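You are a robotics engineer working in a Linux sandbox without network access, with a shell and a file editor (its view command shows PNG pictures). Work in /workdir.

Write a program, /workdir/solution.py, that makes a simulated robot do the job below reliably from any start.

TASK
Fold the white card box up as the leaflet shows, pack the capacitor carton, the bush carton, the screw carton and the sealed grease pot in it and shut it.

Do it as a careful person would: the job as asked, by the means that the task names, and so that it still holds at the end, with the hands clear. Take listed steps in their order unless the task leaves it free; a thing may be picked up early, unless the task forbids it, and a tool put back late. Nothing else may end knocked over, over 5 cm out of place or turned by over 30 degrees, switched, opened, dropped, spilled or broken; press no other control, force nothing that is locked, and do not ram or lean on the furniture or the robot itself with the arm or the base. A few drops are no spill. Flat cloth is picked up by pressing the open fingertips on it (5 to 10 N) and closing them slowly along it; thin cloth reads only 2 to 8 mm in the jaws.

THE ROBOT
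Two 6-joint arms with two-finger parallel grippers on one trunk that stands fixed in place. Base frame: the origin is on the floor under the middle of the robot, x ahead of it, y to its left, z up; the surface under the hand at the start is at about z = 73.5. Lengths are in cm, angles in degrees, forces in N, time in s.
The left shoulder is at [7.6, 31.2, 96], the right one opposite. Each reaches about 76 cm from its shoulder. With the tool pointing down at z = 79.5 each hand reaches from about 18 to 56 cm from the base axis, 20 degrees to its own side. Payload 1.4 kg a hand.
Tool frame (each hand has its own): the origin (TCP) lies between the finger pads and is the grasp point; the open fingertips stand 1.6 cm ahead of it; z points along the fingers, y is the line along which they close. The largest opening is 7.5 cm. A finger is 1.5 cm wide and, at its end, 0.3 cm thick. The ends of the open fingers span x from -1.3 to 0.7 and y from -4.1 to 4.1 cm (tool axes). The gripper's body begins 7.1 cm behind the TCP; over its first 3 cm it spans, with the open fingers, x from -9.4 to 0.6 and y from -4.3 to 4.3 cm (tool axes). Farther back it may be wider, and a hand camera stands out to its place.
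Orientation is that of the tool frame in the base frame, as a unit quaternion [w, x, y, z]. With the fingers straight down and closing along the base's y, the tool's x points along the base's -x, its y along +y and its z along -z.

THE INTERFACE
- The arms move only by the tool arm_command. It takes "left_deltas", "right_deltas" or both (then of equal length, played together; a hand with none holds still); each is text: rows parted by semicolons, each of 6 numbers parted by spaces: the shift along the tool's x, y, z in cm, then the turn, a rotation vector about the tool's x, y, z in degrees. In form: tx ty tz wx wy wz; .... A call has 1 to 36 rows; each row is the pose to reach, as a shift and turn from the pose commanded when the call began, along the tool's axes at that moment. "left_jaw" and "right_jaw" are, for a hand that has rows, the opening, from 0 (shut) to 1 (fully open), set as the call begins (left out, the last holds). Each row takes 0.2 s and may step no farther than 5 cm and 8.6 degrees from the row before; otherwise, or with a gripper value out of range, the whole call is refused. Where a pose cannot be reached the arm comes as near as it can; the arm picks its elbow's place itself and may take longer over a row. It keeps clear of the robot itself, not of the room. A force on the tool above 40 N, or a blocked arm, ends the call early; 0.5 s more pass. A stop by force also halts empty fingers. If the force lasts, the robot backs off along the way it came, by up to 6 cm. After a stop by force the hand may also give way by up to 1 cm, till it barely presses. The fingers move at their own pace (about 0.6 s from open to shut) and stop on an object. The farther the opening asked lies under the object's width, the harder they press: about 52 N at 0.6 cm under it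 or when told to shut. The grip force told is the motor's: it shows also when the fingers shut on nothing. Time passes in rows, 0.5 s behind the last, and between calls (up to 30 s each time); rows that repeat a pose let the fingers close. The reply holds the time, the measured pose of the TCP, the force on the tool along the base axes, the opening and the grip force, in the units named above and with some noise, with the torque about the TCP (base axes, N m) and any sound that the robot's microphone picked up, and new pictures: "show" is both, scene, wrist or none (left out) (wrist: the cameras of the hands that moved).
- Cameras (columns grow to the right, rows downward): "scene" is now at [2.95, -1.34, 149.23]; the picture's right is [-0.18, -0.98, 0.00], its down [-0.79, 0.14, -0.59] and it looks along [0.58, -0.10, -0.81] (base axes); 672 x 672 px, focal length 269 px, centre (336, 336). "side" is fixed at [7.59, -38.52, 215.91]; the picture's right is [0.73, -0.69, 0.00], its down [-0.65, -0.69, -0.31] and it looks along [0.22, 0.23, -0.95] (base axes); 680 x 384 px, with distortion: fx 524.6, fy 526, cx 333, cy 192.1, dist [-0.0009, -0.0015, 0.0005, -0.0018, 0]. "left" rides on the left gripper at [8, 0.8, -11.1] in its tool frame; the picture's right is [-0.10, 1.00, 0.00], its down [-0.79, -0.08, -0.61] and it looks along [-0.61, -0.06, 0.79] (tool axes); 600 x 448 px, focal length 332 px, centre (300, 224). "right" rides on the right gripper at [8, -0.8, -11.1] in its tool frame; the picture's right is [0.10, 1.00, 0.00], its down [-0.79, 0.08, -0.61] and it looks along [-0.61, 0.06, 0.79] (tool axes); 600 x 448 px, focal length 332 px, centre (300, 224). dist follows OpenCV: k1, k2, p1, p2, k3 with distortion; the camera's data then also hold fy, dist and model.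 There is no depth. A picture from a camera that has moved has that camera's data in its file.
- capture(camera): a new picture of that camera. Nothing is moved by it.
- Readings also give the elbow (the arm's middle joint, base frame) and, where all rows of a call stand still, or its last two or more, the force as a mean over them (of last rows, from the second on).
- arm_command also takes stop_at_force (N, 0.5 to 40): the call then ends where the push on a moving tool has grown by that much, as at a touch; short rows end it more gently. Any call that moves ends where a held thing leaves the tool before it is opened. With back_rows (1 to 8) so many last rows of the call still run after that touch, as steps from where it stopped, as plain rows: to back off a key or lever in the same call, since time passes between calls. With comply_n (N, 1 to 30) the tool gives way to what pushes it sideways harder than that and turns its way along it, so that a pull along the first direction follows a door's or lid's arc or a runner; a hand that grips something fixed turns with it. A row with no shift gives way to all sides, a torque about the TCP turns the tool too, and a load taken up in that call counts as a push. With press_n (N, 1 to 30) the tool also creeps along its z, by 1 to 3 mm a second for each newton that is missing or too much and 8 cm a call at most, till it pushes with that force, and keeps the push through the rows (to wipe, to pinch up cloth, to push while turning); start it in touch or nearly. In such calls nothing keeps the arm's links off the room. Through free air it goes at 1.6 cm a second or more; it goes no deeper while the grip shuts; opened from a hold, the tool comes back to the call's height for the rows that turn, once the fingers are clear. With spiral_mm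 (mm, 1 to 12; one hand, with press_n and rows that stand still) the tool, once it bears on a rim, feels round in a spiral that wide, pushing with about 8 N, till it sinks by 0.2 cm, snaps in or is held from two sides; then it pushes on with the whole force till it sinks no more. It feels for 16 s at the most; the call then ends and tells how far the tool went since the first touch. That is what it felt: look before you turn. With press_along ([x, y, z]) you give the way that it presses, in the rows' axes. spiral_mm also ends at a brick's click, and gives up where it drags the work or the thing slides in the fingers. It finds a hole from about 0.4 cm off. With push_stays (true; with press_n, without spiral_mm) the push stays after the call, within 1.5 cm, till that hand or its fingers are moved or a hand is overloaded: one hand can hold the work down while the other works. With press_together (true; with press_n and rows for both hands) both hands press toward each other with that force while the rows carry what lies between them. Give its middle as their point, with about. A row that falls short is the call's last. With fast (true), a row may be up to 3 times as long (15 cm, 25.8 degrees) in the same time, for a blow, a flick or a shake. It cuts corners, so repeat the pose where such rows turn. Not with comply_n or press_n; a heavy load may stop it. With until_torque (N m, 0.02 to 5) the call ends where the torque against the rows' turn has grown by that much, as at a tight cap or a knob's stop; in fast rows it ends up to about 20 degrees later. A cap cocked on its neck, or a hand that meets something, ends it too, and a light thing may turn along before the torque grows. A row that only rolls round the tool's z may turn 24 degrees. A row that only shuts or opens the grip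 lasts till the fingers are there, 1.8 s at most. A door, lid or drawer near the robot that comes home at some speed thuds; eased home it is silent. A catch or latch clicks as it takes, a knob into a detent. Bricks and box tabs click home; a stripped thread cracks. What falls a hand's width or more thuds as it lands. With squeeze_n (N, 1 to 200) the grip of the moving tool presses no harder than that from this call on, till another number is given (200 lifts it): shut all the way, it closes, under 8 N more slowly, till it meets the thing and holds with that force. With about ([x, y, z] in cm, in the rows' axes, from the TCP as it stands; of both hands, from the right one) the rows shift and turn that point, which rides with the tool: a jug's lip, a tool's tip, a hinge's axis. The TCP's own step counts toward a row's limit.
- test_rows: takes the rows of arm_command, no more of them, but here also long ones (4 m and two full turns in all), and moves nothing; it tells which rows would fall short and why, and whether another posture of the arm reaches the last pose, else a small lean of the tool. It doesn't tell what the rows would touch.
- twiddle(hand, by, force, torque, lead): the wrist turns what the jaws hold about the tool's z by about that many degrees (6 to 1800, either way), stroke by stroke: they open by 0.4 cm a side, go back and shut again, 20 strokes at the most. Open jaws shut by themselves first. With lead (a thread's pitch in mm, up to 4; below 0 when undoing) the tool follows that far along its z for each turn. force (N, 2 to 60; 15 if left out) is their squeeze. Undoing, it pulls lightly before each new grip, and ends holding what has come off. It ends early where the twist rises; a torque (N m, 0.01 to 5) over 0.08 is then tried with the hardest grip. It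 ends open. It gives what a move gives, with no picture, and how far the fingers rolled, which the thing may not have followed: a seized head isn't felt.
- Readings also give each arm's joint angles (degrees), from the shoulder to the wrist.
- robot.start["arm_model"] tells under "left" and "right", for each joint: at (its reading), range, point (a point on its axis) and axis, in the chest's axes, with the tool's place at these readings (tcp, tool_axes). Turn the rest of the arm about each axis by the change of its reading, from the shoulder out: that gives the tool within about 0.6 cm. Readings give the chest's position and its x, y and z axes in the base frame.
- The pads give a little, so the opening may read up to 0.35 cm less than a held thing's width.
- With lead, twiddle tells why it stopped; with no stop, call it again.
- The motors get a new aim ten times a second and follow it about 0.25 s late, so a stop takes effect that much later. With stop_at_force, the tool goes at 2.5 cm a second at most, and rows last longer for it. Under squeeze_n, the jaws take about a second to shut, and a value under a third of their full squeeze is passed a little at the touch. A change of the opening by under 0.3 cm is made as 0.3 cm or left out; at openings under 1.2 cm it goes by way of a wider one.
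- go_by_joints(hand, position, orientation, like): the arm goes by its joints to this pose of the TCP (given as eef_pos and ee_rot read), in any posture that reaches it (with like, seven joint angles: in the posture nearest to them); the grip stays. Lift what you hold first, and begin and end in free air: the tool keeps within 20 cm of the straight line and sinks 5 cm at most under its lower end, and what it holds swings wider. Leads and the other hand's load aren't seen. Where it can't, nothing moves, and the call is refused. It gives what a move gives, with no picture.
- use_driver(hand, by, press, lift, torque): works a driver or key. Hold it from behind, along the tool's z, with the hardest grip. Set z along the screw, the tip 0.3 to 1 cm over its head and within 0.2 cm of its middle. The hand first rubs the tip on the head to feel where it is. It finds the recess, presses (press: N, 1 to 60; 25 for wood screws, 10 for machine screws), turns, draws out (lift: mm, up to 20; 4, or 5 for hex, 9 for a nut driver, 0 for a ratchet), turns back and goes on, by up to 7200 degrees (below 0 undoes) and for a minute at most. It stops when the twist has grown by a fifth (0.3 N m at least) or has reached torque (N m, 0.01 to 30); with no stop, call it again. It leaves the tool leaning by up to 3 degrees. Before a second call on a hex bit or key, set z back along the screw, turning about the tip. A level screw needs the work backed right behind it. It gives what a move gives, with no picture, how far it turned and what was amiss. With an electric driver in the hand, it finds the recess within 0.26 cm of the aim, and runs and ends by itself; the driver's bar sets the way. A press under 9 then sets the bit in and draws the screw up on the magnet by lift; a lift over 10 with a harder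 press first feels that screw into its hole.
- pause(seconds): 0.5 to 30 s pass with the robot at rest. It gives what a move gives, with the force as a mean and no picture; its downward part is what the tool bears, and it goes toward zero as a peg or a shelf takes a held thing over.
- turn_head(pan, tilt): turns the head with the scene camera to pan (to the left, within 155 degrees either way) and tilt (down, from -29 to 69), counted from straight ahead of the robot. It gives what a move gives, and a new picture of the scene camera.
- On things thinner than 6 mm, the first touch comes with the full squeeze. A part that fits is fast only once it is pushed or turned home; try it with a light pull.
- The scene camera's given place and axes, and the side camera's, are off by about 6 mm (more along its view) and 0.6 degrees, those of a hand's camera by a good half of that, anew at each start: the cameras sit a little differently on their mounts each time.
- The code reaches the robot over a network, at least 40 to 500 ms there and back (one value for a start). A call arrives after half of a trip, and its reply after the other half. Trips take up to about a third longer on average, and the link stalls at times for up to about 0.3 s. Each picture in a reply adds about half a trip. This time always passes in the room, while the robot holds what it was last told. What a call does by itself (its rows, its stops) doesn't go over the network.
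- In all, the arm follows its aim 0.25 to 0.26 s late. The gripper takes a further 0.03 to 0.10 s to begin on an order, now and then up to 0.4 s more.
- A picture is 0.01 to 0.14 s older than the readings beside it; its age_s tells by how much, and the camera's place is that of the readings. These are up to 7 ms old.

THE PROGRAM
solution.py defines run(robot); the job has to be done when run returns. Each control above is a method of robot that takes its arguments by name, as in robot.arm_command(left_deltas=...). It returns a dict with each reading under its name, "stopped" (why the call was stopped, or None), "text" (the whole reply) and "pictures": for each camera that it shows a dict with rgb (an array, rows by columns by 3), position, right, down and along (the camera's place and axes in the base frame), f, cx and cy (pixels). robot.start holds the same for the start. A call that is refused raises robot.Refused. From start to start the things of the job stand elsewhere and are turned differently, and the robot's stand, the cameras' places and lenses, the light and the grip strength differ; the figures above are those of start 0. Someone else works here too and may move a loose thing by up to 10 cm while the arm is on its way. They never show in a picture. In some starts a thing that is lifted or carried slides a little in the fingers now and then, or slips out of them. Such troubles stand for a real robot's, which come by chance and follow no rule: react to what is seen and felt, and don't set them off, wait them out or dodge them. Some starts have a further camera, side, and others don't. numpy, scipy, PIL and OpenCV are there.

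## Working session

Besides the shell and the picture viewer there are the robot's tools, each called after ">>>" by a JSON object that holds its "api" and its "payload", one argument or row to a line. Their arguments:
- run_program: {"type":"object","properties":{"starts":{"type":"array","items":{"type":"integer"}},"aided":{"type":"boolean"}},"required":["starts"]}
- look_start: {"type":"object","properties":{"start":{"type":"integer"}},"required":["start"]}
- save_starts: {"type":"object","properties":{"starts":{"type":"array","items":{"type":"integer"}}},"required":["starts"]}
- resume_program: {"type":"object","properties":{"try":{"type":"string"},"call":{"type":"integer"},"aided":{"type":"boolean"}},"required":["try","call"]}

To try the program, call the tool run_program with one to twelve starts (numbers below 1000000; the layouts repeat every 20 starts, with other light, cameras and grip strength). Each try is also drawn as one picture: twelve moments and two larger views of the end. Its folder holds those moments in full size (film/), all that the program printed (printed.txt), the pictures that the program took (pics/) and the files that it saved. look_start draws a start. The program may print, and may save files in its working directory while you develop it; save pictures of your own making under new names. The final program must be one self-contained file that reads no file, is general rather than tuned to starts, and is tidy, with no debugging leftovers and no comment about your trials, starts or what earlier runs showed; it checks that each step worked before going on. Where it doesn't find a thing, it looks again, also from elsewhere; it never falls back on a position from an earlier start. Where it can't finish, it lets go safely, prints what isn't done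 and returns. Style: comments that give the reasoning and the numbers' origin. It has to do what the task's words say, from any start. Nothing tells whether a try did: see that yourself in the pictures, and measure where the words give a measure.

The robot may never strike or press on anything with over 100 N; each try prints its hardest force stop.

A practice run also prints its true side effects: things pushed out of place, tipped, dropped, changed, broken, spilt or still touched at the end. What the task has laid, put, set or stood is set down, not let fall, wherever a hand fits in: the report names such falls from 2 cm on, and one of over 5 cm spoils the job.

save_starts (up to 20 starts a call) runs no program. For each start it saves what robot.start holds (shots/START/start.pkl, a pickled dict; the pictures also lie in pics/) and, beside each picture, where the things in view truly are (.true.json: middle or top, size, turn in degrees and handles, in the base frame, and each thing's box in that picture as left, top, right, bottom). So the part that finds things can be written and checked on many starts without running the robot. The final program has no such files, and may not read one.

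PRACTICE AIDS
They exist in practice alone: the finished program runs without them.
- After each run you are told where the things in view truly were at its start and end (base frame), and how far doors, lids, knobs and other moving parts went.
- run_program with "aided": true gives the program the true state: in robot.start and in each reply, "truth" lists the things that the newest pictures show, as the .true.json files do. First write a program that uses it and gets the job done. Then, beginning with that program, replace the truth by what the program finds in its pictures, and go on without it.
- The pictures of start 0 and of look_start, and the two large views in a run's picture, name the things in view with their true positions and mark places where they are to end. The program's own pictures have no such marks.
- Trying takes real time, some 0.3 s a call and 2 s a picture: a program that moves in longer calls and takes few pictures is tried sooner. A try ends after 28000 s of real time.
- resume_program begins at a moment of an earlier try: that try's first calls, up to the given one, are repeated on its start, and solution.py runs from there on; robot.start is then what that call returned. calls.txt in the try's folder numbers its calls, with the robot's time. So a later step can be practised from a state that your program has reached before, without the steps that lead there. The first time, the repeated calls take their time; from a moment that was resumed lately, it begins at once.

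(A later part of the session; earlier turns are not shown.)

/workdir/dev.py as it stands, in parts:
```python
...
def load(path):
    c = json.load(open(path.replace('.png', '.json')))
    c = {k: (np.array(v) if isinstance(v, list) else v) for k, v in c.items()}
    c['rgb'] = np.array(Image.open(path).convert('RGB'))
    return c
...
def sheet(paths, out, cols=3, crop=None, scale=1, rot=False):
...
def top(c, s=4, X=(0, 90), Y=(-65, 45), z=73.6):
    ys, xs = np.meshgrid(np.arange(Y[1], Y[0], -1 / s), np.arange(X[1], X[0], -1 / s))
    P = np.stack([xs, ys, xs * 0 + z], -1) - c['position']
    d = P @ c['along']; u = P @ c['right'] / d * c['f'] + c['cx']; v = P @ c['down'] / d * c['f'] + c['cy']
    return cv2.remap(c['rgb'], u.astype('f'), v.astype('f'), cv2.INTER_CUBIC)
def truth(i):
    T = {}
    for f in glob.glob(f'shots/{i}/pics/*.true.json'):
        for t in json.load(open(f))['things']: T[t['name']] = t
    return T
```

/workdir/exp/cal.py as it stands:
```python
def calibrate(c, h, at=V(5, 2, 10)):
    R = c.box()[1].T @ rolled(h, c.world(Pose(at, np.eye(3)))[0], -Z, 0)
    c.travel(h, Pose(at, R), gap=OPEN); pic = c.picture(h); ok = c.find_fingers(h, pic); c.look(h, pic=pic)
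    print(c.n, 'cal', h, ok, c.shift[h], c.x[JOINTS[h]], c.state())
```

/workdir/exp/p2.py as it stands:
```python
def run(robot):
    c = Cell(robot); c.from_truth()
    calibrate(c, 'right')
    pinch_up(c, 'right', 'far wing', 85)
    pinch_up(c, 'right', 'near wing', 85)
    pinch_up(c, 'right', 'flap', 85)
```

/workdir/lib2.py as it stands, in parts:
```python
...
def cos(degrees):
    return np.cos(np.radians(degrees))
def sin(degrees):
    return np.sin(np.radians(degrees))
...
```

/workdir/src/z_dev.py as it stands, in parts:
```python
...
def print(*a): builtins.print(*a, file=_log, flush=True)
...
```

```bash
cd /workdir && ls && wc -l src/* exp/cal.py exp/p2.py && cat b.sh && cat src/a_head.py src/b_kin.py src/c_model.py
```

```text
__pycache__
b.sh
base.py
dev.py
devv.py
exp
kin.py
last.sh
lib.py
lib2.py
log.sh
mk.sh
mklib.sh
model.py
pics
runs
sh.py
shots
solution.py
src
start0
tmp
vis.py
   25 src/a_head.py
   50 src/b_kin.py
   33 src/c_model.py
  106 src/d_vis.py
  134 src/e_cell.py
  108 src/g_pinch.py
   48 src/z_dev.py
    4 exp/cal.py
    6 exp/p2.py
  514 total
#!/bin/bash
cd /workdir; cat src/[a-y]_*.py src/z_dev.py "$@" > solution.py; python3 -m py_compile solution.py; cat src/[a-y]_*.py > lib2.py
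import numpy as np, cv2
from scipy.spatial.transform import Rotation
TABLE = 73.5
def V(*a):
    return np.array(a, float)
X, Y, Z = np.eye(3)
def unit(v):
    return v / np.linalg.norm(v)
def turn(vector):
    """Matrix of a rotation vector in degrees."""
    return cv2.Rodrigues(np.radians(V(*vector)))[0]
def rot(axis, degrees):
    return turn(unit(axis) * degrees)
def turn_between(A, B):
    """Rotation vector in degrees, in A's axes, that takes A to B."""
    return np.degrees(Rotation.from_matrix(A.T @ B).as_rotvec())
def frame(z, x):
    z = unit(z); x = unit(x - z * (x @ z))
    return np.column_stack([x, np.cross(z, x), z])
def cos(degrees):
    return np.cos(np.radians(degrees))
def sin(degrees):
    return np.sin(np.radians(degrees))
class Trouble(Exception):
    pass
HANDS = ('left', 'right')
SIDE = {'left': -1, 'right': 1}
TIP = V(.2, 0, 1.6)
WRIST = V(4.4, 0, 16.65) + TIP
LIMITS = np.array([[-148, 173], [-88, 118], [20, 175], [-88, 88], [2, 178], [-118, 118]], float)
STIFFNESS = V(300, 280, 250, 17, 17, 13)
def arm(hand, tip, R):
    """Joint angles, joint axes and a point on each axis for a pose of the fingertips; None if it is out of reach."""
    side = SIDE[hand]; base = V(6, -30 * side, 96)
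    wrist = tip - R @ WRIST
    ahead = unit((wrist - base) * (1, 1, 0)); across = np.cross(Z, ahead)
    z = R[:, 2]; link = unit(z - across * (z @ across))
    shoulder, fourth = base + 2 * ahead, wrist - 7.4 * link
    a, b = (fourth - shoulder) @ ahead, (fourth - shoulder)[2]
    c = (a * a + b * b - 26.4 ** 2 - 25.23 ** 2) / (2 * 26.4 * 25.23)
    if abs(c) > 1:
        return None
    bend = np.degrees(np.arccos(c))
    q2 = np.degrees(np.arctan2(a, b) - np.arctan2(25.23 * sin(bend), 26.4 + 25.23 * c))
    q3 = bend + 13.77
    q4 = (np.degrees(np.arctan2(link @ ahead, link[2])) - q2 - q3 + 180) % 360 - 180
    q5 = 90 - side * np.degrees(np.arcsin(np.clip(z @ across, -1, 1)))
    fifth = np.cross(across, link)
    q6 = side * np.degrees(np.arctan2(np.cross(fifth, R[:, 0]) @ z, fifth @ R[:, 0]))
    q1 = side * np.degrees(np.arctan2(ahead[1], ahead[0]))
    elbow = shoulder + 26.4 * (ahead * sin(q2) + Z * cos(q2))
    return (V(q1, q2, q3, q4, q5, q6), np.array([Z, across, across, across, fifth, z]),
            np.array([base, shoulder, elbow, fourth, wrist, wrist]))
def bent(chain, tip, R, degrees):
    """The pose after each joint of the chain has turned by so many degrees."""
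    for axis, point, d in list(zip(chain[1], chain[2], degrees))[::-1]:
        Q = turn(axis * d)
        tip, R = point + Q @ (tip - point), Q @ R
    return tip, R
def torques(chain, force, at):
    return (chain[1] * np.cross((at - chain[2]) / 100, force)).sum(1)
def margin(hand, tip, R):
    """Degrees to the nearest joint limit; the wrist also has to stay clear of the robot's mounting plate (x < 15)."""
    chain = arm(hand, tip, R)
    if chain is None:
        return -99
    return min((chain[0] - LIMITS[:, 0]).min(), (LIMITS[:, 1] - chain[0]).min(), (chain[2][5][0] - 24) * 4)
def rolled(hand, tip, z, roll):
    """Tool axes with z as given and the last joint at about roll."""
    R = frame(z, (V(6, -30 * SIDE[hand], 0) - tip) * (1, 1, 0))
    for _ in range(4):
        chain = arm(hand, tip, R)
        if chain is not None:
            R = rot(z, (roll - chain[0][5]) * SIDE[hand]) @ R
    return R
T = 0.28
def mirrored(half):
    return half + [(-x, y) for x, y in half[::-1]]
def build_panels():
    P = {}
    def add(name, parent, pivot, axis, outline):
        pts = np.array(outline, float)
        if np.sum(pts[:, 0] * np.roll(pts[:, 1], -1) - pts[:, 1] * np.roll(pts[:, 0], -1)) < 0:
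            pts = pts[::-1]
        P[name] = dict(parent=parent, pivot=V(*pivot, T / 2), axis=V(*axis, 0), outline=pts)
    add('floor', None, (0, 0), (1, 0), mirrored([(9.15, -8.65), (9.15, 8.65)]))
    add('front', 'floor', (0, -8.65), (-1, 0), mirrored([(9.15, -13.97), (9.15, -8.65)]))
    add('top', 'front', (0, -13.97), (-1, 0), mirrored([(8.8, -14.64), (8.8, -13.97)]))
    add('inner', 'top', (0, -14.64), (-1, 0), mirrored([(3.3, -19.83), (3.5, -20.13), (6.5, -20.13), (6.7, -19.83), (8.8, -19.83), (8.8, -14.64)]))
    add('back', 'floor', (0, 8.65), (1, 0), mirrored([(9.15, 8.65), (9.15, 13.9)]))
    add('lid', 'back', (0, 13.9), (1, 0), mirrored([(8.75, 13.9), (8.75, 30.35)]))
    add('flap', 'lid', (0, 30.35), (1, 0), mirrored([(8.25, 30.35), (7.1, 34.8)]))
    for s, n in ((1, 'near'), (-1, 'far')):
        m = lambda pts: [(s * x, y) for x, y in pts]
        add(n, 'floor', (9.15 * s, 0), (0, -s), m([(9.15, -8.33), (14.5, -8.33), (14.5, 8.33), (9.15, 8.33)]))
        for e, k in ((-1, ' front'), (1, ' back')):
            add(n + k, n, (11.9 * s, 8.33 * e), (e, 0), m([(x, y * e) for x, y in [(9.45, 8.33), (14.3, 8.33), (14.3, 12.35), (13.3, 14.35), (9.45, 14.35)]]))
        add(n + ' wing', 'lid', (8.75 * s, 22), (0, -s), m([(8.75, 14.6), (9.5, 14.6), (11.2, 16.0), (12.25, 17.6), (13.25, 19.4), (13.25, 27.9), (8.75, 29.7)]))
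    return P
PANELS = build_panels()
def panel_poses(angles):
    out = {}
    for n, p in PANELS.items():
        if p['parent'] is None:
            out[n] = (np.eye(3), np.zeros(3)); continue
        R0, t0 = out[p['parent']]; R = rot(p['axis'], angles.get(n, 0.0))
        out[n] = (R0 @ R, t0 + R0 @ (p['pivot'] - R @ p['pivot']))
    return out
```

```bash
cd /workdir && cat src/d_vis.py src/e_cell.py
```

```text
NAMES = list(PANELS)
SLOTS = [np.array([(a, -8.2), (a, -7.72), (b, -7.72), (b, -8.2)]) for a, b in ((-6.7, -3.3), (3.3, 6.7))]
def panel_map():
    img = np.full((600, 320), -1, np.int16)
    for i, n in enumerate(NAMES):
        cv2.fillPoly(img, [np.round((PANELS[n]['outline'] + (16, 22)) * 160).astype(np.int32)], i, shift=4)
    return img
PANEL_MAP = panel_map()
def panel_at(xy):
    ij = np.round((np.clip(xy, -99, 99) + (16, 22)) * 10).astype(int)
    return PANEL_MAP[np.clip(ij[..., 1], 0, 599), np.clip(ij[..., 0], 0, 319)]
def cut_edges():
    rows = []
    for i, o in [(i, PANELS[n]['outline']) for i, n in enumerate(NAMES)] + [(0, s) for s in SLOTS]:
        for a, b in zip(o, np.roll(o, -1, 0)):
            length = np.linalg.norm(b - a); d = (b - a) / length
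            for t in np.arange(.25, length - .2, .35):
                if panel_at(a + d * t + .16 * V(d[1], -d[0])) < 0 or any(o is s for s in SLOTS):
                    rows.append((i, *(a + d * t), *d))
    rows = np.array(rows)
    return rows[:, 0].astype(int), rows[:, 1:3], rows[:, 3:5]
EDGE_PANEL, EDGE_XY, EDGE_DIR = cut_edges()
def stacked(angles):
    P = panel_poses(angles)
    return np.array([P[n][0] for n in NAMES]), np.array([P[n][1] for n in NAMES])
def first_hit(eye, dirs, Rs, ts):
    """first panel along each ray (box frame), or -1"""
    e = np.einsum('pji,pj->pi', Rs, eye - ts); d = np.einsum('pji,nj->pni', Rs, dirs)
    t = (np.where(e[:, 2] > T / 2, T, 0.0) - e[:, 2])[:, None] / np.where(abs(d[..., 2]) < 1e-6, 1e-6, d[..., 2])
    hit = (t > 0) & (panel_at(e[:, None, :2] + t[..., None] * d[..., :2]) == np.arange(len(Rs))[:, None])
    return np.where(hit.any(0), np.where(hit, t, np.inf).argmin(0), -1)
class Picture:
    def __init__(s, pic):
        s.rgb, s.f, s.c = pic['rgb'], pic['f'], V(pic['cx'] - .5, pic['cy'] - .5)
        s.pos = V(*pic['position'])
        s.axes = Rotation.from_matrix(np.column_stack([pic['right'], pic['down'], pic['along']])).as_matrix()
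        im = s.rgb.astype('f') + 4
        s.blue = cv2.GaussianBlur(im[..., 2], (0, 0), .7)
        im = cv2.GaussianBlur(im, (0, 0), 1.0)
        s.warm = np.log(im[..., 0] / im[..., 2])
        s.white = np.percentile(s.blue, 90)
        s.warm -= np.median(s.warm[s.blue >= s.white])
    def pixels(s, Q):
        return Q[..., :2] / np.maximum(Q[..., 2:], .5) * s.f + s.c
def edge_view(pos, axes, angles, sel=slice(None), side=None):
    """the cut edges' points in the camera's axes, on the face that the camera (box frame) sees"""
    Rs, ts = stacked(angles); k = EDGE_PANEL[sel]
    if side is None: side = np.where(np.einsum('pj,pj->p', Rs[:, :, 2], pos - ts) > T / 2, T, 0.0)[k]
    return (np.einsum('nij,nj->ni', Rs[k], np.c_[EDGE_XY[sel], side]) + ts[k] - pos) @ axes, side, Rs, ts
def find_edges(pic, pos, axes, angles, reach):
    """for each edge point that should show: its pixel, its normal and up to three steps from white to dark along it"""
    Q, side, Rs, ts = edge_view(pos, axes, angles); k = EDGE_PANEL; u = pic.pixels(Q)
    shift = lambda d: pic.pixels(Q + np.einsum('nij,nj->ni', Rs[k], d) @ axes) - u
    t = shift(np.c_[.05 * EDGE_DIR, 0 * k]); spacing = np.linalg.norm(t, axis=1) * 7 + 1e-9
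    n = t[:, ::-1] * (7, -7) / spacing[:, None]
    n *= np.sign((shift(np.c_[.05 * EDGE_DIR[:, ::-1] * (1, -1), 0 * k]) * n).sum(1))[:, None]
    band = (shift(np.c_[0 * k, 0 * k, T - 2 * side]) * n).sum(1)
    hits = lambda d: first_hit(pos, np.c_[(u + d * n - pic.c) / pic.f, np.ones(len(u))] @ axes.T, Rs, ts)
    beyond = hits(2)
    sel = np.flatnonzero((Q[:, 2] > 3) & (u > 3).all(1) & (u < V(*pic.blue.shape[::-1]) - 4).all(1) & (hits(-2.5) == k)
                         & ((beyond < 0) | (band > 1.8)))
    if len(sel) == 0: return None
    u, n = u[sel], n[sel]
    d = np.arange(-reach - 4, reach + 8.1, .5); G = (u[:, None] + n[:, None] * d[:, None]).astype('f')
    L, C = (cv2.remap(I, G[..., 0], G[..., 1], cv2.INTER_LINEAR, borderValue=np.nan) for I in (pic.blue, pic.warm))
    at = lambda A, px: A[:, 8 + int(2 * px):len(d) - 16 + int(2 * px)]
    a, b, c = (np.nan_to_num(at(L, px - 1) - at(L, px + 1)) for px in (-.5, 0, .5))
    inside = at(L, -3)
    hand = (at(L, 8) < .45 * inside) & (at(C, 8) < .15) & (at(C, 4) < .15)
    ok = (b >= a) & (b > c) & (b > .1 * inside) & (inside > .25 * pic.white) & (at(C, -4) < .25) & ~hand \
        & ((at(C, 2) - at(C, -4) > .08) | (at(L, 2) < .6 * inside))
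    rank = np.argsort(np.where(ok, -b / np.nan_to_num(inside, nan=1) / (1 + (d[8:-16] / reach) ** 2), 1), 1)[:, :3]
    step = np.where(ok, d[8:-16] + .25 * (a - c) / np.minimum(a - 2 * b + c, -1e-6), 1e4)
    return sel, side[sel], u, n, np.take_along_axis(step, rank, 1), np.minimum(spacing[sel] / 4, 1)
def fit(pic, scene, count, reaches=(40, 12, 4)):
    """scene(x) gives the camera's place and axes in the box frame and the folds, for count unknowns x of unit spread"""
    x = np.zeros(count); rng = np.random.default_rng(0)
    for reach in reaches:
        found = find_edges(pic, *scene(x), reach)
        if found is None: return x, np.eye(count), {}
        sel, side, u, n, steps, weight = found
        J = np.array([((pic.pixels(edge_view(*scene(x + e), sel, side)[0]) - u) * n).sum(1) * 100 for e in np.eye(count) * .01]).T
        tries = 60 if reach > 20 else 12 if reach > 5 else 1
        D = rng.normal(size=(tries, count)) * min(1, reach / 40); D[0] = 0
        for scale in np.geomspace(max(reach / 4, 1), max(reach / 20, .8), 10):
            e = steps - (D @ J.T)[..., None]
            e = np.take_along_axis(e, abs(e).argmin(2)[..., None], 2)[..., 0]
            w = .25 * weight / (1 + (e / scale) ** 2) ** 2 / scale ** 2
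            H = np.einsum('tn,ni,nj->tij', w, J, J, optimize=True) + np.eye(count)
            score = (.125 * weight / (1 + (e / scale) ** 2)).sum(1) * 2 - ((x + D) ** 2).sum(1) / 2
            D += np.linalg.solve(H, ((w * e) @ J - x - D)[..., None])[..., 0]
        best = score.argmax(); x = x + D[best]
    good = abs(e[best]) < 1.5; k = EDGE_PANEL[sel]
    return x, np.linalg.inv(H[best]), {name: (int((good & (k == i)).sum()), int((k == i).sum())) for i, name in enumerate(NAMES)}
def find_tip(pic, guess):
    """the topmost point of a dark finger against white card"""
    u0, v0 = np.round(guess).astype(int)
    g = cv2.resize(pic.rgb[v0 - 26:v0 + 26, u0 - 26:u0 + 26, 0].astype('f'), None, fx=4, fy=4, interpolation=cv2.INTER_CUBIC)
    dark, light = np.percentile(g[-24:], 8), np.percentile(g, 80)
    if light < dark + 30: return None
    n, lab, st, _ = cv2.connectedComponentsWithStats((g < min(dark + .4 * (light - dark), 2 * dark + 10)).astype(np.uint8))
    best = [i for i in range(1, n) if st[i, 1] > 4 and st[i, 1] + st[i, 3] == len(g) and st[i, 4] > 600]
    if len(best) != 1: return None
    m = lab == best[0]; top = np.argmax(m.sum(1) >= 8); cols = np.flatnonzero(m[top + 5])
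    if len(cols) > 40: return None
    return V(u0 - 26 + (cols.mean() + .5) / 4 - .5, v0 - 26 + top / 4 - .5)
HINGES = NAMES[1:]
BOX, FOLDS = slice(0, 3), slice(3, 3 + len(HINGES))
JOINTS = {h: slice(FOLDS.stop + 9 * i, FOLDS.stop + 9 * i + 6) for i, h in enumerate(HANDS)}
MOUNT = {h: slice(JOINTS[h].stop, JOINTS[h].stop + 3) for h in HANDS}
OPEN = 7.5
CORNER = V(.7, 0, 1.3) - TIP
class Pose:
    """Where the point between the fingertips is to be (box frame), and the force with which the hand is to push at a point."""
    def __init__(s, tip, R, push=V(0, 0, 0), at=None):
        s.tip, s.R, s.push, s.at = tip, R, push, tip if at is None else at
class Cell:
    def __init__(s, robot):
        s.robot, s.last = robot, robot.start
        s.aim = {h: s.reading(h) for h in HANDS}
        s.x = np.zeros(MOUNT['right'].stop)
        spread = np.full(len(s.x), .05)
        for h in HANDS:
            spread[JOINTS[h]], spread[MOUNT[h]] = (.7, .7, 1, 2, 2, 2.5), .35
        s.P = np.diag(spread ** 2)
        s.shift = {h: np.zeros(3) for h in HANDS}
        s.seen = {}
    def call(s, name, **arguments):
        reply = getattr(s.robot, name)(**arguments)
        if 'left_eef_pos' in reply:
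            s.last = reply
        return reply
    def reading(s, hand):
        w, x, y, z = s.last[hand + '_ee_rot']
        R = Rotation.from_quat([x, y, z, w]).as_matrix()
        return V(*s.last[hand + '_eef_pos']) + R @ TIP, R
    def box(s, x=None):
        x = s.x if x is None else x
        return V(x[0], x[1], TABLE), rot(Z, x[2])
    def fold(s, name):
        return s.x[FOLDS][HINGES.index(name)]
    def expect(s, name, angle, spread):
        i = FOLDS.start + HINGES.index(name)
        s.x[i], s.P[i], s.P[:, i] = angle, 0, 0
        s.P[i, i] = spread ** 2
    def loosen(s, cm, degrees):
        s.P[BOX, BOX] += np.diag(V(cm, cm, degrees) ** 2)
    def pose(s, hand):
        """The hand's true pose in the box frame."""
        tip, R = s.reading(hand); o, B = s.box()
        tip, R = bent(arm(hand, tip, R), tip, R, s.x[JOINTS[hand]])
        return Pose(B.T @ (tip - o), B.T @ R)
    def gap(s, hand):
        return s.last[hand + '_opening']
    def force(s, hand):
        return s.box()[1].T @ V(*s.last[hand + '_ft_force'])
    def world(s, pose):
        o, B = s.box()
        return o + B @ pose.tip, B @ pose.R
    def command(s, hand, pose):
        """What the readings have to be asked for, so that the hand stands at the pose and pushes as it says."""
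        o, B = s.box(); tip, R = s.world(pose)
        chain = arm(hand, tip, R)
        if chain is None:
            return tip, R
        give = np.degrees(torques(chain, B @ pose.push, o + B @ pose.at) / STIFFNESS)
        return bent(chain, tip, R, give - s.x[JOINTS[hand]])
    def margin(s, hand, pose):
        return min(margin(hand, *s.world(pose)), margin(hand, *s.command(hand, pose)))
    def drive(s, hand, targets, step=3.0, swing=7.0, gap=None, **options):
        """Straight moves through targets given as readings. Tells whether the hand went all the way."""
        rows = []; tip, R = s.aim[hand]
        for to_tip, to_R in targets:
            w = turn_between(R, to_R)
            n = int(max(np.linalg.norm(to_tip - tip) / step, np.linalg.norm(w) / swing)) + 1
            rows += [(tip + (to_tip - tip) * i / n, R @ turn(w * i / n)) for i in range(1, n + 1)]
            tip, R = to_tip, to_R
        if gap is not None:
            options[hand + '_jaw'] = float(np.clip(gap / OPEN, 0, 1))
        for first in range(0, len(rows), 36):
            tip, R = s.aim[hand]; part = rows[first:first + 36]
            options[hand + '_deltas'] = '; '.join(
                ' '.join('%.3f' % v for v in (*(R.T @ (t - Q @ TIP - tip) + TIP), *turn_between(R, Q))) for t, Q in part)
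            reply = s.call('arm_command', **options)
            s.aim[hand] = part[-1]
            if reply['stopped'] or 'out of reach' in reply['text']:
                s.aim[hand] = s.reading(hand)
                return False
        return True
    def move(s, hand, *poses, **options):
        return s.drive(hand, [s.command(hand, p) for p in poses], **options)
    def travel(s, hand, pose, height=14, **options):
        """Up, across with the last joint kept within its range, and down."""
        (t0, R0), (t1, R1) = s.aim[hand], s.command(hand, pose)
        a, b = (V(t[0], t[1], max(t[2], TABLE + height)) for t in (t0, t1))
        roll0, roll1 = (arm(hand, t, R)[0][5] for t, R in (s.reading(hand), (t1, R1)))
        way = [(a, R0)]
        for f in np.arange(1, 6) / 6:
            t = a + (b - a) * f
            way.append((t, rolled(hand, t, unit(R0[:, 2] * (1 - f) + R1[:, 2] * f), roll0 + (roll1 - roll0) * f)))
        return s.drive(hand, way + [(b, R1), (t1, R1)], **options)
    def picture(s, camera):
        return Picture(s.call('capture', camera=camera)['pictures'][camera])
    def look(s, hand, pressing=False, pic=None):
        """Fits the card's edges in a picture of the hand's camera. Gives the hand's pose as seen, or None."""
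        pic = pic or s.picture(hand)
        tip, R = s.reading(hand); chain = arm(hand, tip, R)
        lens, axes = R.T @ (pic.pos - tip) + s.shift[hand], R.T @ pic.axes
        L = np.linalg.cholesky(s.P + 1e-9 * np.eye(len(s.x)))
        play = V(.3, 1, 1, 1.5, 1.5, 1) if pressing else V(.15, .15, .2, .3, .3, .3)
        def hand_pose(z):
            x = s.x + L @ z[6:]; o, B = s.box(x)
            t, Q = bent(chain, tip, R, x[JOINTS[hand]] + play * z[:6])
            return x, Pose(B.T @ (t - o), B.T @ Q)
        def scene(z):
            x, p = hand_pose(z)
            return p.tip + p.R @ lens, p.R @ turn(x[MOUNT[hand]]) @ axes, dict(zip(HINGES, x[FOLDS]))
        z, C, s.seen = fit(pic, scene, 6 + len(s.x))
        s.debug(pic, scene(z), z)
        if sum(good for good, _ in s.seen.values()) < 30:
            return None
        s.x, pose = hand_pose(z)
        s.P = L @ C[6:, 6:] @ L.T
        return pose
    def debug(s, *a):
        pass
    def find_fingers(s, hand, pic):
        """Corrects the camera's place on the hand by where it sees the open fingertips."""
        tip, R = s.reading(hand); lens, axes = R.T @ (pic.pos - tip), R.T @ pic.axes
        corners = [CORNER + Y * side * (s.gap(hand) / 2 + .08) for side in (-1, 1)]
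        pixels = [find_tip(pic, pic.pixels((c - lens) @ axes)) for c in corners]
        if any(p is None for p in pixels):
            return False
        rays = [unit(axes @ V(*((p - pic.c) / pic.f), 1)) for p in pixels]
        across = [np.eye(3) - np.outer(r, r) for r in rays]
        shift = np.linalg.solve(sum(across) + .005 * np.eye(3), sum(A @ (c - lens) for A, c in zip(across, corners)))
        if np.linalg.norm(shift) > 1.5:
            return False
        s.shift[hand] = shift
        return True
```

```bash
cd /workdir && cat src/g_pinch.py src/z_dev.py exp/cal.py exp/p2.py
```

```text
# crease point, direction in which the panel lies, panel length
CREASES = {'far': (V(-9.15, 0, T), -X, 5.35), 'near': (V(9.15, 0, T), X, 5.35),
           'far wing': (V(-8.75, 23.5, T), -X, 4.5), 'near wing': (V(8.75, 23.5, T), X, 4.5),
           'flap': (V(0, 30.35, T), Y, 4.45), 'inner': (V(0, -13.97, T), -Y, 5.86)}
LEAN, PRESS = 36, 22
def spring_back(peak):
    return max(0, .6 * (peak - 15))
class Pinch:
    def __init__(s, cell, hand, name):
        s.cell, s.hand, s.name = cell, hand, name
        s.crease, s.out, s.length = CREASES[name]
        s.axis = np.cross(s.out, Z)
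        s.inside, s.sink = 2, 0
        options = []
        for side in (1, -1):
            for slant in range(-20, 31, 5):
                s.R = frame(-Z - side * np.tan(np.radians(slant)) * s.axis, side * s.axis)
                room = min(cell.margin(hand, s.pose(lean, gap, PRESS)) for lean, gap in ((0, OPEN), (LEAN, 6), (LEAN, 2)))
                options.append((min(room, 20) - .3 * abs(slant - 10), side, slant, s.R))
        best = max(options, key=lambda o: o[0]); s.R = best[3]
        print(name, best[:3])
    def pose(s, lean, gap, press=0, height=0):
        at = s.crease - s.out * (s.inside + .3) + Z * (height - s.sink * press / PRESS); Q = rot(s.axis, lean)
        return Pose(at + Q @ s.out * (gap / 2 + .3), Q @ s.R, -press * (Z + .25 * s.out), at)
    def tilt(s, pose):
        y = pose.R[:, 1]
        return np.degrees(np.arcsin(y[2] * np.sign(y @ s.out)))
    def move(s, *poses, **options):
        return s.cell.move(s.hand, *poses, **options)
    def share(s):
        """0 with all of the load on the inner finger, 1 with all on the outer one"""
        c, h = s.cell, s.hand
        torque = c.box()[1].T @ V(*c.last[h + '_wrist_torque']) @ s.axis
        return .5 + 100 * torque / max(c.force(h)[2], 8) / c.gap(h)
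    def press(s, lean, gap):
        s.sink = 0
        s.move(*[s.pose(lean, gap, 0, 1.5)] * 2, gap=gap)
        s.move(s.pose(lean, gap, 5), s.pose(lean, gap, PRESS), step=.6)
        for _ in range(4):
            error = 27 - s.cell.force(s.hand)[2]
            if abs(error) < 3:
                break
            s.sink += np.clip(error * .03, -.4, .4)
            s.move(s.pose(lean, gap, PRESS))
        s.say('down a=%.1f sink %.2f' % (s.inside, s.sink))
    def release(s, lean):
        gaps = np.linspace(s.cell.gap(s.hand), OPEN, 4)
        s.move(*[s.pose(lean, g, 8) for g in gaps], s.pose(lean / 2, OPEN, 0, 2), s.pose(0, OPEN, 0, 6), gap=OPEN)
    def first_stroke(s, squeeze):
        c, h = s.cell, s.hand
        s.inside = 1.0; gap = min(s.inside + s.length + .7, OPEN); level = 0
        s.press(level, gap)
        for _ in range(8):
            if s.share() > .35:
                break
            level -= .9
            s.move(s.pose(level, gap, PRESS))
        s.say('level %.1f' % level)
        s.inside -= .4; gap -= .7
        s.move(*[s.pose(level, gap, PRESS)] * 4, gap=gap - 1.3, squeeze_n=squeeze); s.say('shut')
        gap = c.gap(h)
        s.move(s.pose(level + LEAN / 2, gap - .1, PRESS), s.pose(level + LEAN + 2, gap - .4, PRESS), swing=5); s.say('lean')
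        s.release(LEAN)
        return LEAN
    def path(s, angle, rise):
        """lean and gap with the panel at that angle and its edge so far up the outer finger"""
        def solve(radius, rise):
            d = V(s.inside + radius * cos(angle) + T / 2 * sin(angle), radius * sin(angle) - T / 2 * (1 + cos(angle)))
            reach = np.linalg.norm(d)
            return np.degrees(np.arctan2(d[1], d[0]) - np.arcsin(min(1, rise / reach))), np.sqrt(max(reach ** 2 - rise ** 2, 0))
        return solve(s.length, rise) if angle < 90 + LEAN else solve(s.length - rise, 0)
    def stroke(s, goal):
        c, h, L = s.cell, s.hand, s.length
        start = c.fold(s.name)
        s.inside = min(OPEN - .8 - L * cos(start), L + .5)
        rise = min(L * sin(start) - T, L - s.inside * sin(LEAN))
        end = start
        while end < goal and s.path(end + 2, rise)[0] < LEAN + 1.5 and (end < 120 or s.inside > L - .6):
            end += 2
        lean, gap = s.path(start, rise)
        s.press(0, OPEN)
        s.move(*[s.pose(lean, gap, PRESS)] * 3, gap=gap - .5, squeeze_n=15); s.say('shut rise %.1f' % rise)
        angles = np.linspace(start, end, int((end - start) / 25) + 2)
        for a, b in zip(angles, angles[1:]):
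            way = [s.path(t, rise) for t in np.linspace(a, b, 4)[1:]]
            lean, gap = way[-1]
            s.move(*[s.pose(l, g, PRESS) for l, g in way], gap=gap - .5, squeeze_n=15 if b < 110 else 25); s.say('to %d: %.0f %.1f' % (b, lean, gap))
        s.release(lean)
        return end
    def say(s, t, v=None):
        c, h = s.cell, s.hand
        def d(p):
            y = p.R[:, 1] * np.sign(p.R[:, 1] @ s.out); q = p.tip - y * c.gap(h) / 2 - s.crease
            return '%.1f z%.1f th%.0f' % (-q @ s.out, q[2], s.tilt(p))
        f = c.force(h)
        if v: print(c.n, t, c.state())
        else: print(c.n, t, '|', d(c.pose(h)), '| F %.0f %.0f sh %.1f' % (f @ s.out, f[2], s.share()), 'g', c.gap(h), round(c.last[h + '_gripper_force']))
def pinch_up(cell, hand, name, enough, goal=174):
    pinch = Pinch(cell, hand, name)
    cell.travel(hand, pinch.pose(0, OPEN, 0, 7), height=9, gap=OPEN)
    cell.loosen(.3, 1); pinch.say('hover', cell.look(hand))
    for _ in range(6):
        angle = cell.fold(name)
        if angle >= enough:
            return
        peak = pinch.first_stroke(20) if angle < 7 else pinch.stroke(goal)
        cell.expect(name, max(angle, spring_back(peak)), 10); cell.loosen(.5, 1.5)
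        pinch.say('free', cell.look(hand))
import pickle, builtins, os
np.set_printoptions(precision=2, suppress=True, linewidth=200)
_log = open('log.txt', 'w')
def print(*a): builtins.print(*a, file=_log, flush=True)
TRUE = {'left side': 'far', 'right side': 'near', 'left front ear': 'far front', 'left back ear': 'far back', 'right front ear': 'near front', 'right back ear': 'near back',
        'front wall': 'front', 'wall top': 'top', 'inner wall': 'inner', 'back wall': 'back', 'lid': 'lid', 'left lid wing': 'far wing', 'right lid wing': 'near wing'}
short = lambda n: ''.join(w[0] for w in n.split()) if ' ' in n else n
_Cell = Cell
class Cell(_Cell):
    def __init__(s, robot):
        _Cell.__init__(s, robot); s.n = 0; s.true = {}; s.tbox = None; s.things = {}; s.note(robot.start); s.rec = []
    def note(s, o):
        t = o.get('truth')
        if isinstance(t, dict): t = t.get('things', t)
        for x in t or []:
            n = x['name'].replace('white card box', '').strip(); s.things[n] = x
            if n == '': s.tbox = V(*x['centre'][:2], x['yaw'])
            if 'now' in x: s.true[TRUE.get(n, 'flap' if 'flap' in n else n)] = x['now']
    def call(s, name, **a):
        o = _Cell.call(s, name, **a); s.n += 1; s.note(o)
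        extra = [l[:150] for l in o['text'].split('\n') if any(k in l for k in ('reach', 'sound', 'heard', 'click', 'thud'))]
        if extra or o.get('stopped'): print('   !', s.n, (o.get('stopped') or '')[:90], extra)
        if 'passed its limit' in (o.get('stopped') or '') and 'stop_at_force' not in a:
            s.stops = getattr(s, 'stops', 0) + 1
            if s.stops > getattr(s, 'allow', 1): raise SystemExit
        return o
    def debug(s, pic, scene, z):
        im = pic.rgb.copy(); f = find_edges(pic, *scene, 4)
        if f is not None:
            for p, e in zip(f[2], abs(f[4]).min(1)): cv2.circle(im, tuple(int(v) for v in np.round(p)), 1, (0, 255, 0) if e < 1.5 else (255, 0, 0), -1)
        cv2.putText(im, str(s.n), (5, 440), 0, .8, (0, 255, 255), 2)
        cv2.imwrite('v%03d.jpg' % s.n, im[..., ::-1]); s.z = z
    def look(s, hand, pressing=False, pic=None):
        pic = pic or s.picture(hand)
        pickle.dump(dict(hand=hand, pressing=pressing, x=s.x, P=s.P, shift=s.shift, true=s.true, tbox=s.tbox, last={k: v for k, v in s.last.items() if k not in ('pictures', 'truth')},
                         pic=dict(rgb=cv2.imencode('.png', pic.rgb)[1], f=pic.f, cx=pic.c[0] + .5, cy=pic.c[1] + .5, position=pic.pos, right=pic.axes[:, 0], down=pic.axes[:, 1], along=pic.axes[:, 2])), open('s%03d.pkl' % s.n, 'wb'))
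        p = _Cell.look(s, hand, pressing, pic); s.keep()
        return p
    def keep(s):
        pickle.dump((s.x, s.P, s.shift), open('k%03d.pkl' % s.n, 'wb'))
    def state(s):
        out = ['%s %.0f/%s' % (short(n), s.fold(n), '%.0f' % s.true[n] if n in s.true else '?') for n in HINGES if abs(s.fold(n)) > 1.5 or abs(s.true.get(n, 0)) > 1.5]
        e = s.x[BOX] - s.tbox if s.tbox is not None else s.x[BOX].copy(); e[2] = (e[2] + 180) % 360 - 180
        return '[%s] boxerr %.1f %.1f %.1f m%d' % (' '.join(out), *e, sum(g for g, _ in s.seen.values()))
    def from_truth(s):
        s.x[BOX] = s.tbox; s.loosen(.1, .3)
        for n, a in s.true.items():
            if n in HINGES: s.expect(n, a, 1 if abs(a) > 1 else .05)
def calibrate(c, h, at=V(5, 2, 10)):
    R = c.box()[1].T @ rolled(h, c.world(Pose(at, np.eye(3)))[0], -Z, 0)
    c.travel(h, Pose(at, R), gap=OPEN); pic = c.picture(h); ok = c.find_fingers(h, pic); c.look(h, pic=pic)
    print(c.n, 'cal', h, ok, c.shift[h], c.x[JOINTS[h]], c.state())
def run(robot):
    c = Cell(robot); c.from_truth()
    calibrate(c, 'right')
    pinch_up(c, 'right', 'far wing', 85)
    pinch_up(c, 'right', 'near wing', 85)
    pinch_up(c, 'right', 'flap', 85)
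```

```bash
cd /workdir && cat dev.py | head -60; cat log.sh last.sh; python3 - <<'E'
import json,glob,numpy as np
for i in range(20):
    T={}
    for f in glob.glob(f'shots/{i}/pics/*.true.json'):
        d=json.load(open(f))
        d=d.get('things',d) if isinstance(d,dict) else d
        for t in d: T[t['name']]=t
    if i==0:
        for n,t in T.items():
            if 'white card box' not in n or n=='white card box': print(n,{k:v for k,v in t.items() if k not in('name','box')})
    b=T['white card box']; s=T['spares board']
    c=np.array(s.get('centre',s.get('top'))[:2]); a=np.radians(s['yaw']); w,h=s['size'][:2]
    P=[c+np.array([[np.cos(a),-np.sin(a)],[np.sin(a),np.cos(a)]])@np.array([u*w/2,v*h/2]) for u,v in((1,1),(1,-1),(-1,-1),(-1,1))]
    print(i,np.round(b['centre'][:2]),round(b['yaw']),'board',np.round(c),round(s['yaw']),'corners',[tuple(np.round(p).astype(int).tolist()) for p in sorted(P,key=lambda p:p[1])[:2]],[ (n[:7],np.round(t.get('centre',t.get('top'))[:2]).tolist(),round(t.get('yaw',0))) for n,t in T.items() if 'leaf' in n])
E
```

```text
import json, glob, numpy as np, cv2
from PIL import Image
def load(path):
    c = json.load(open(path.replace('.png', '.json')))
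    c = {k: (np.array(v) if isinstance(v, list) else v) for k, v in c.items()}
    c['rgb'] = np.array(Image.open(path).convert('RGB'))
    return c
def ray(c, u, v):
    return c['along'] + c['right'] * (u - c['cx']) / c['f'] + c['down'] * (v - c['cy']) / c['f']
def onz(c, u, v, z):
    d = ray(c, u, v); return c['position'] + d * (z - c['position'][2]) / d[2]
def sheet(paths, out, cols=3, crop=None, scale=1, rot=False):
    ims = [Image.open(p).convert('RGB') if isinstance(p, str) else Image.fromarray(p) for p in paths]
    if crop: ims = [i.crop(crop) for i in ims]
    if rot: ims = [i.rotate(180) for i in ims]
    if scale != 1: ims = [i.resize((int(i.width * scale), int(i.height * scale)), Image.LANCZOS) for i in ims]
    w = max(i.width for i in ims); h = max(i.height for i in ims)
    W = Image.new('RGB', (w * cols, h * ((len(ims) + cols - 1) // cols)))
    for k, i in enumerate(ims): W.paste(i, ((k % cols) * w, (k // cols) * h))
    W.save(out)
def top(c, s=4, X=(0, 90), Y=(-65, 45), z=73.6):
    ys, xs = np.meshgrid(np.arange(Y[1], Y[0], -1 / s), np.arange(X[1], X[0], -1 / s))
    P = np.stack([xs, ys, xs * 0 + z], -1) - c['position']
    d = P @ c['along']; u = P @ c['right'] / d * c['f'] + c['cx']; v = P @ c['down'] / d * c['f'] + c['cy']
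    return cv2.remap(c['rgb'], u.astype('f'), v.astype('f'), cv2.INTER_CUBIC)
def truth(i):
    T = {}
    for f in glob.glob(f'shots/{i}/pics/*.true.json'):
        for t in json.load(open(f))['things']: T[t['name']] = t
    return T
#!/bin/bash
D=$(/workdir/last.sh $1); sed -E 's/ [a-z]+=-?0\b//g' $D/log.txt | cut -c1-${W:-190}
#!/bin/bash
ls -d /workdir/runs/* | sort | tail -${1:-1} | head -1
white card box {'centre': [50.9, -21.1, 73.6], 'size': [18.3, 17.3, 0.3], 'yaw': 151.0, 'tilt': 0, 'foot_top_z': [73.5, 73.8]}
capacitor carton {'centre': [58.7, 26.7, 75.8], 'size': [5.6, 4.0, 2.2], 'yaw': -54.0, 'tilt': 0, 'foot_top_z': [74.7, 76.9]}
bush carton {'centre': [58.0, 17.5, 75.7], 'size': [4.8, 3.4, 2.0], 'yaw': -54.0, 'tilt': 0, 'foot_top_z': [74.7, 76.7]}
screw carton {'centre': [49.8, 20.3, 75.6], 'size': [4.4, 3.0, 1.8], 'yaw': -54.0, 'tilt': 0, 'foot_top_z': [74.7, 76.5]}
sealed grease pot {'centre': [49.8, 11.7, 75.7], 'size': [4.0, 4.0, 2.1], 'yaw': -54.0, 'tilt': 0, 'foot_top_z': [74.7, 76.8]}Traceback (most recent call last):
  File "<stdin>", line 11, in <module>
KeyError: 'spares board'
```

```bash
cd /workdir && python3 - <<'E'
from dev import *
ims=[]
for i in range(20):
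    c=load(glob.glob(f'shots/{i}/pics/*_scene.png')[0])
    t=top(c,s=2.6,X=(5,90),Y=(-65,55)).copy()
    for y in (-40,-20,0,20,40):
        u=int((55-y)*2.6); cv2.line(t,(u,0),(u,8),(255,0,0),1 if y else 3)
    for x in (20,40,60,80):
        v=int((90-x)*2.6); cv2.line(t,(0,v),(8,v),(255,0,0),1 if x!=40 else 3)
    cv2.putText(t,str(i),(12,25),0,.7,(0,255,255),2); ims.append(t)
sheet(ims,'tmp/a.png',cols=5)
print(ims[0].shape)
print(list(truth(0)))
E
```

```text
(222, 312, 3)
['white card box', 'capacitor carton', 'white card box inside', 'bush carton', 'screw carton', 'sealed grease pot', 'white card box right side', 'white card box right front ear', 'white card box right back ear', 'white card box front wall', 'white card box back wall', 'white card box wall top', 'white card box right lid wing', 'white card box inner wall', 'white card box lid', 'white card box left side']
```

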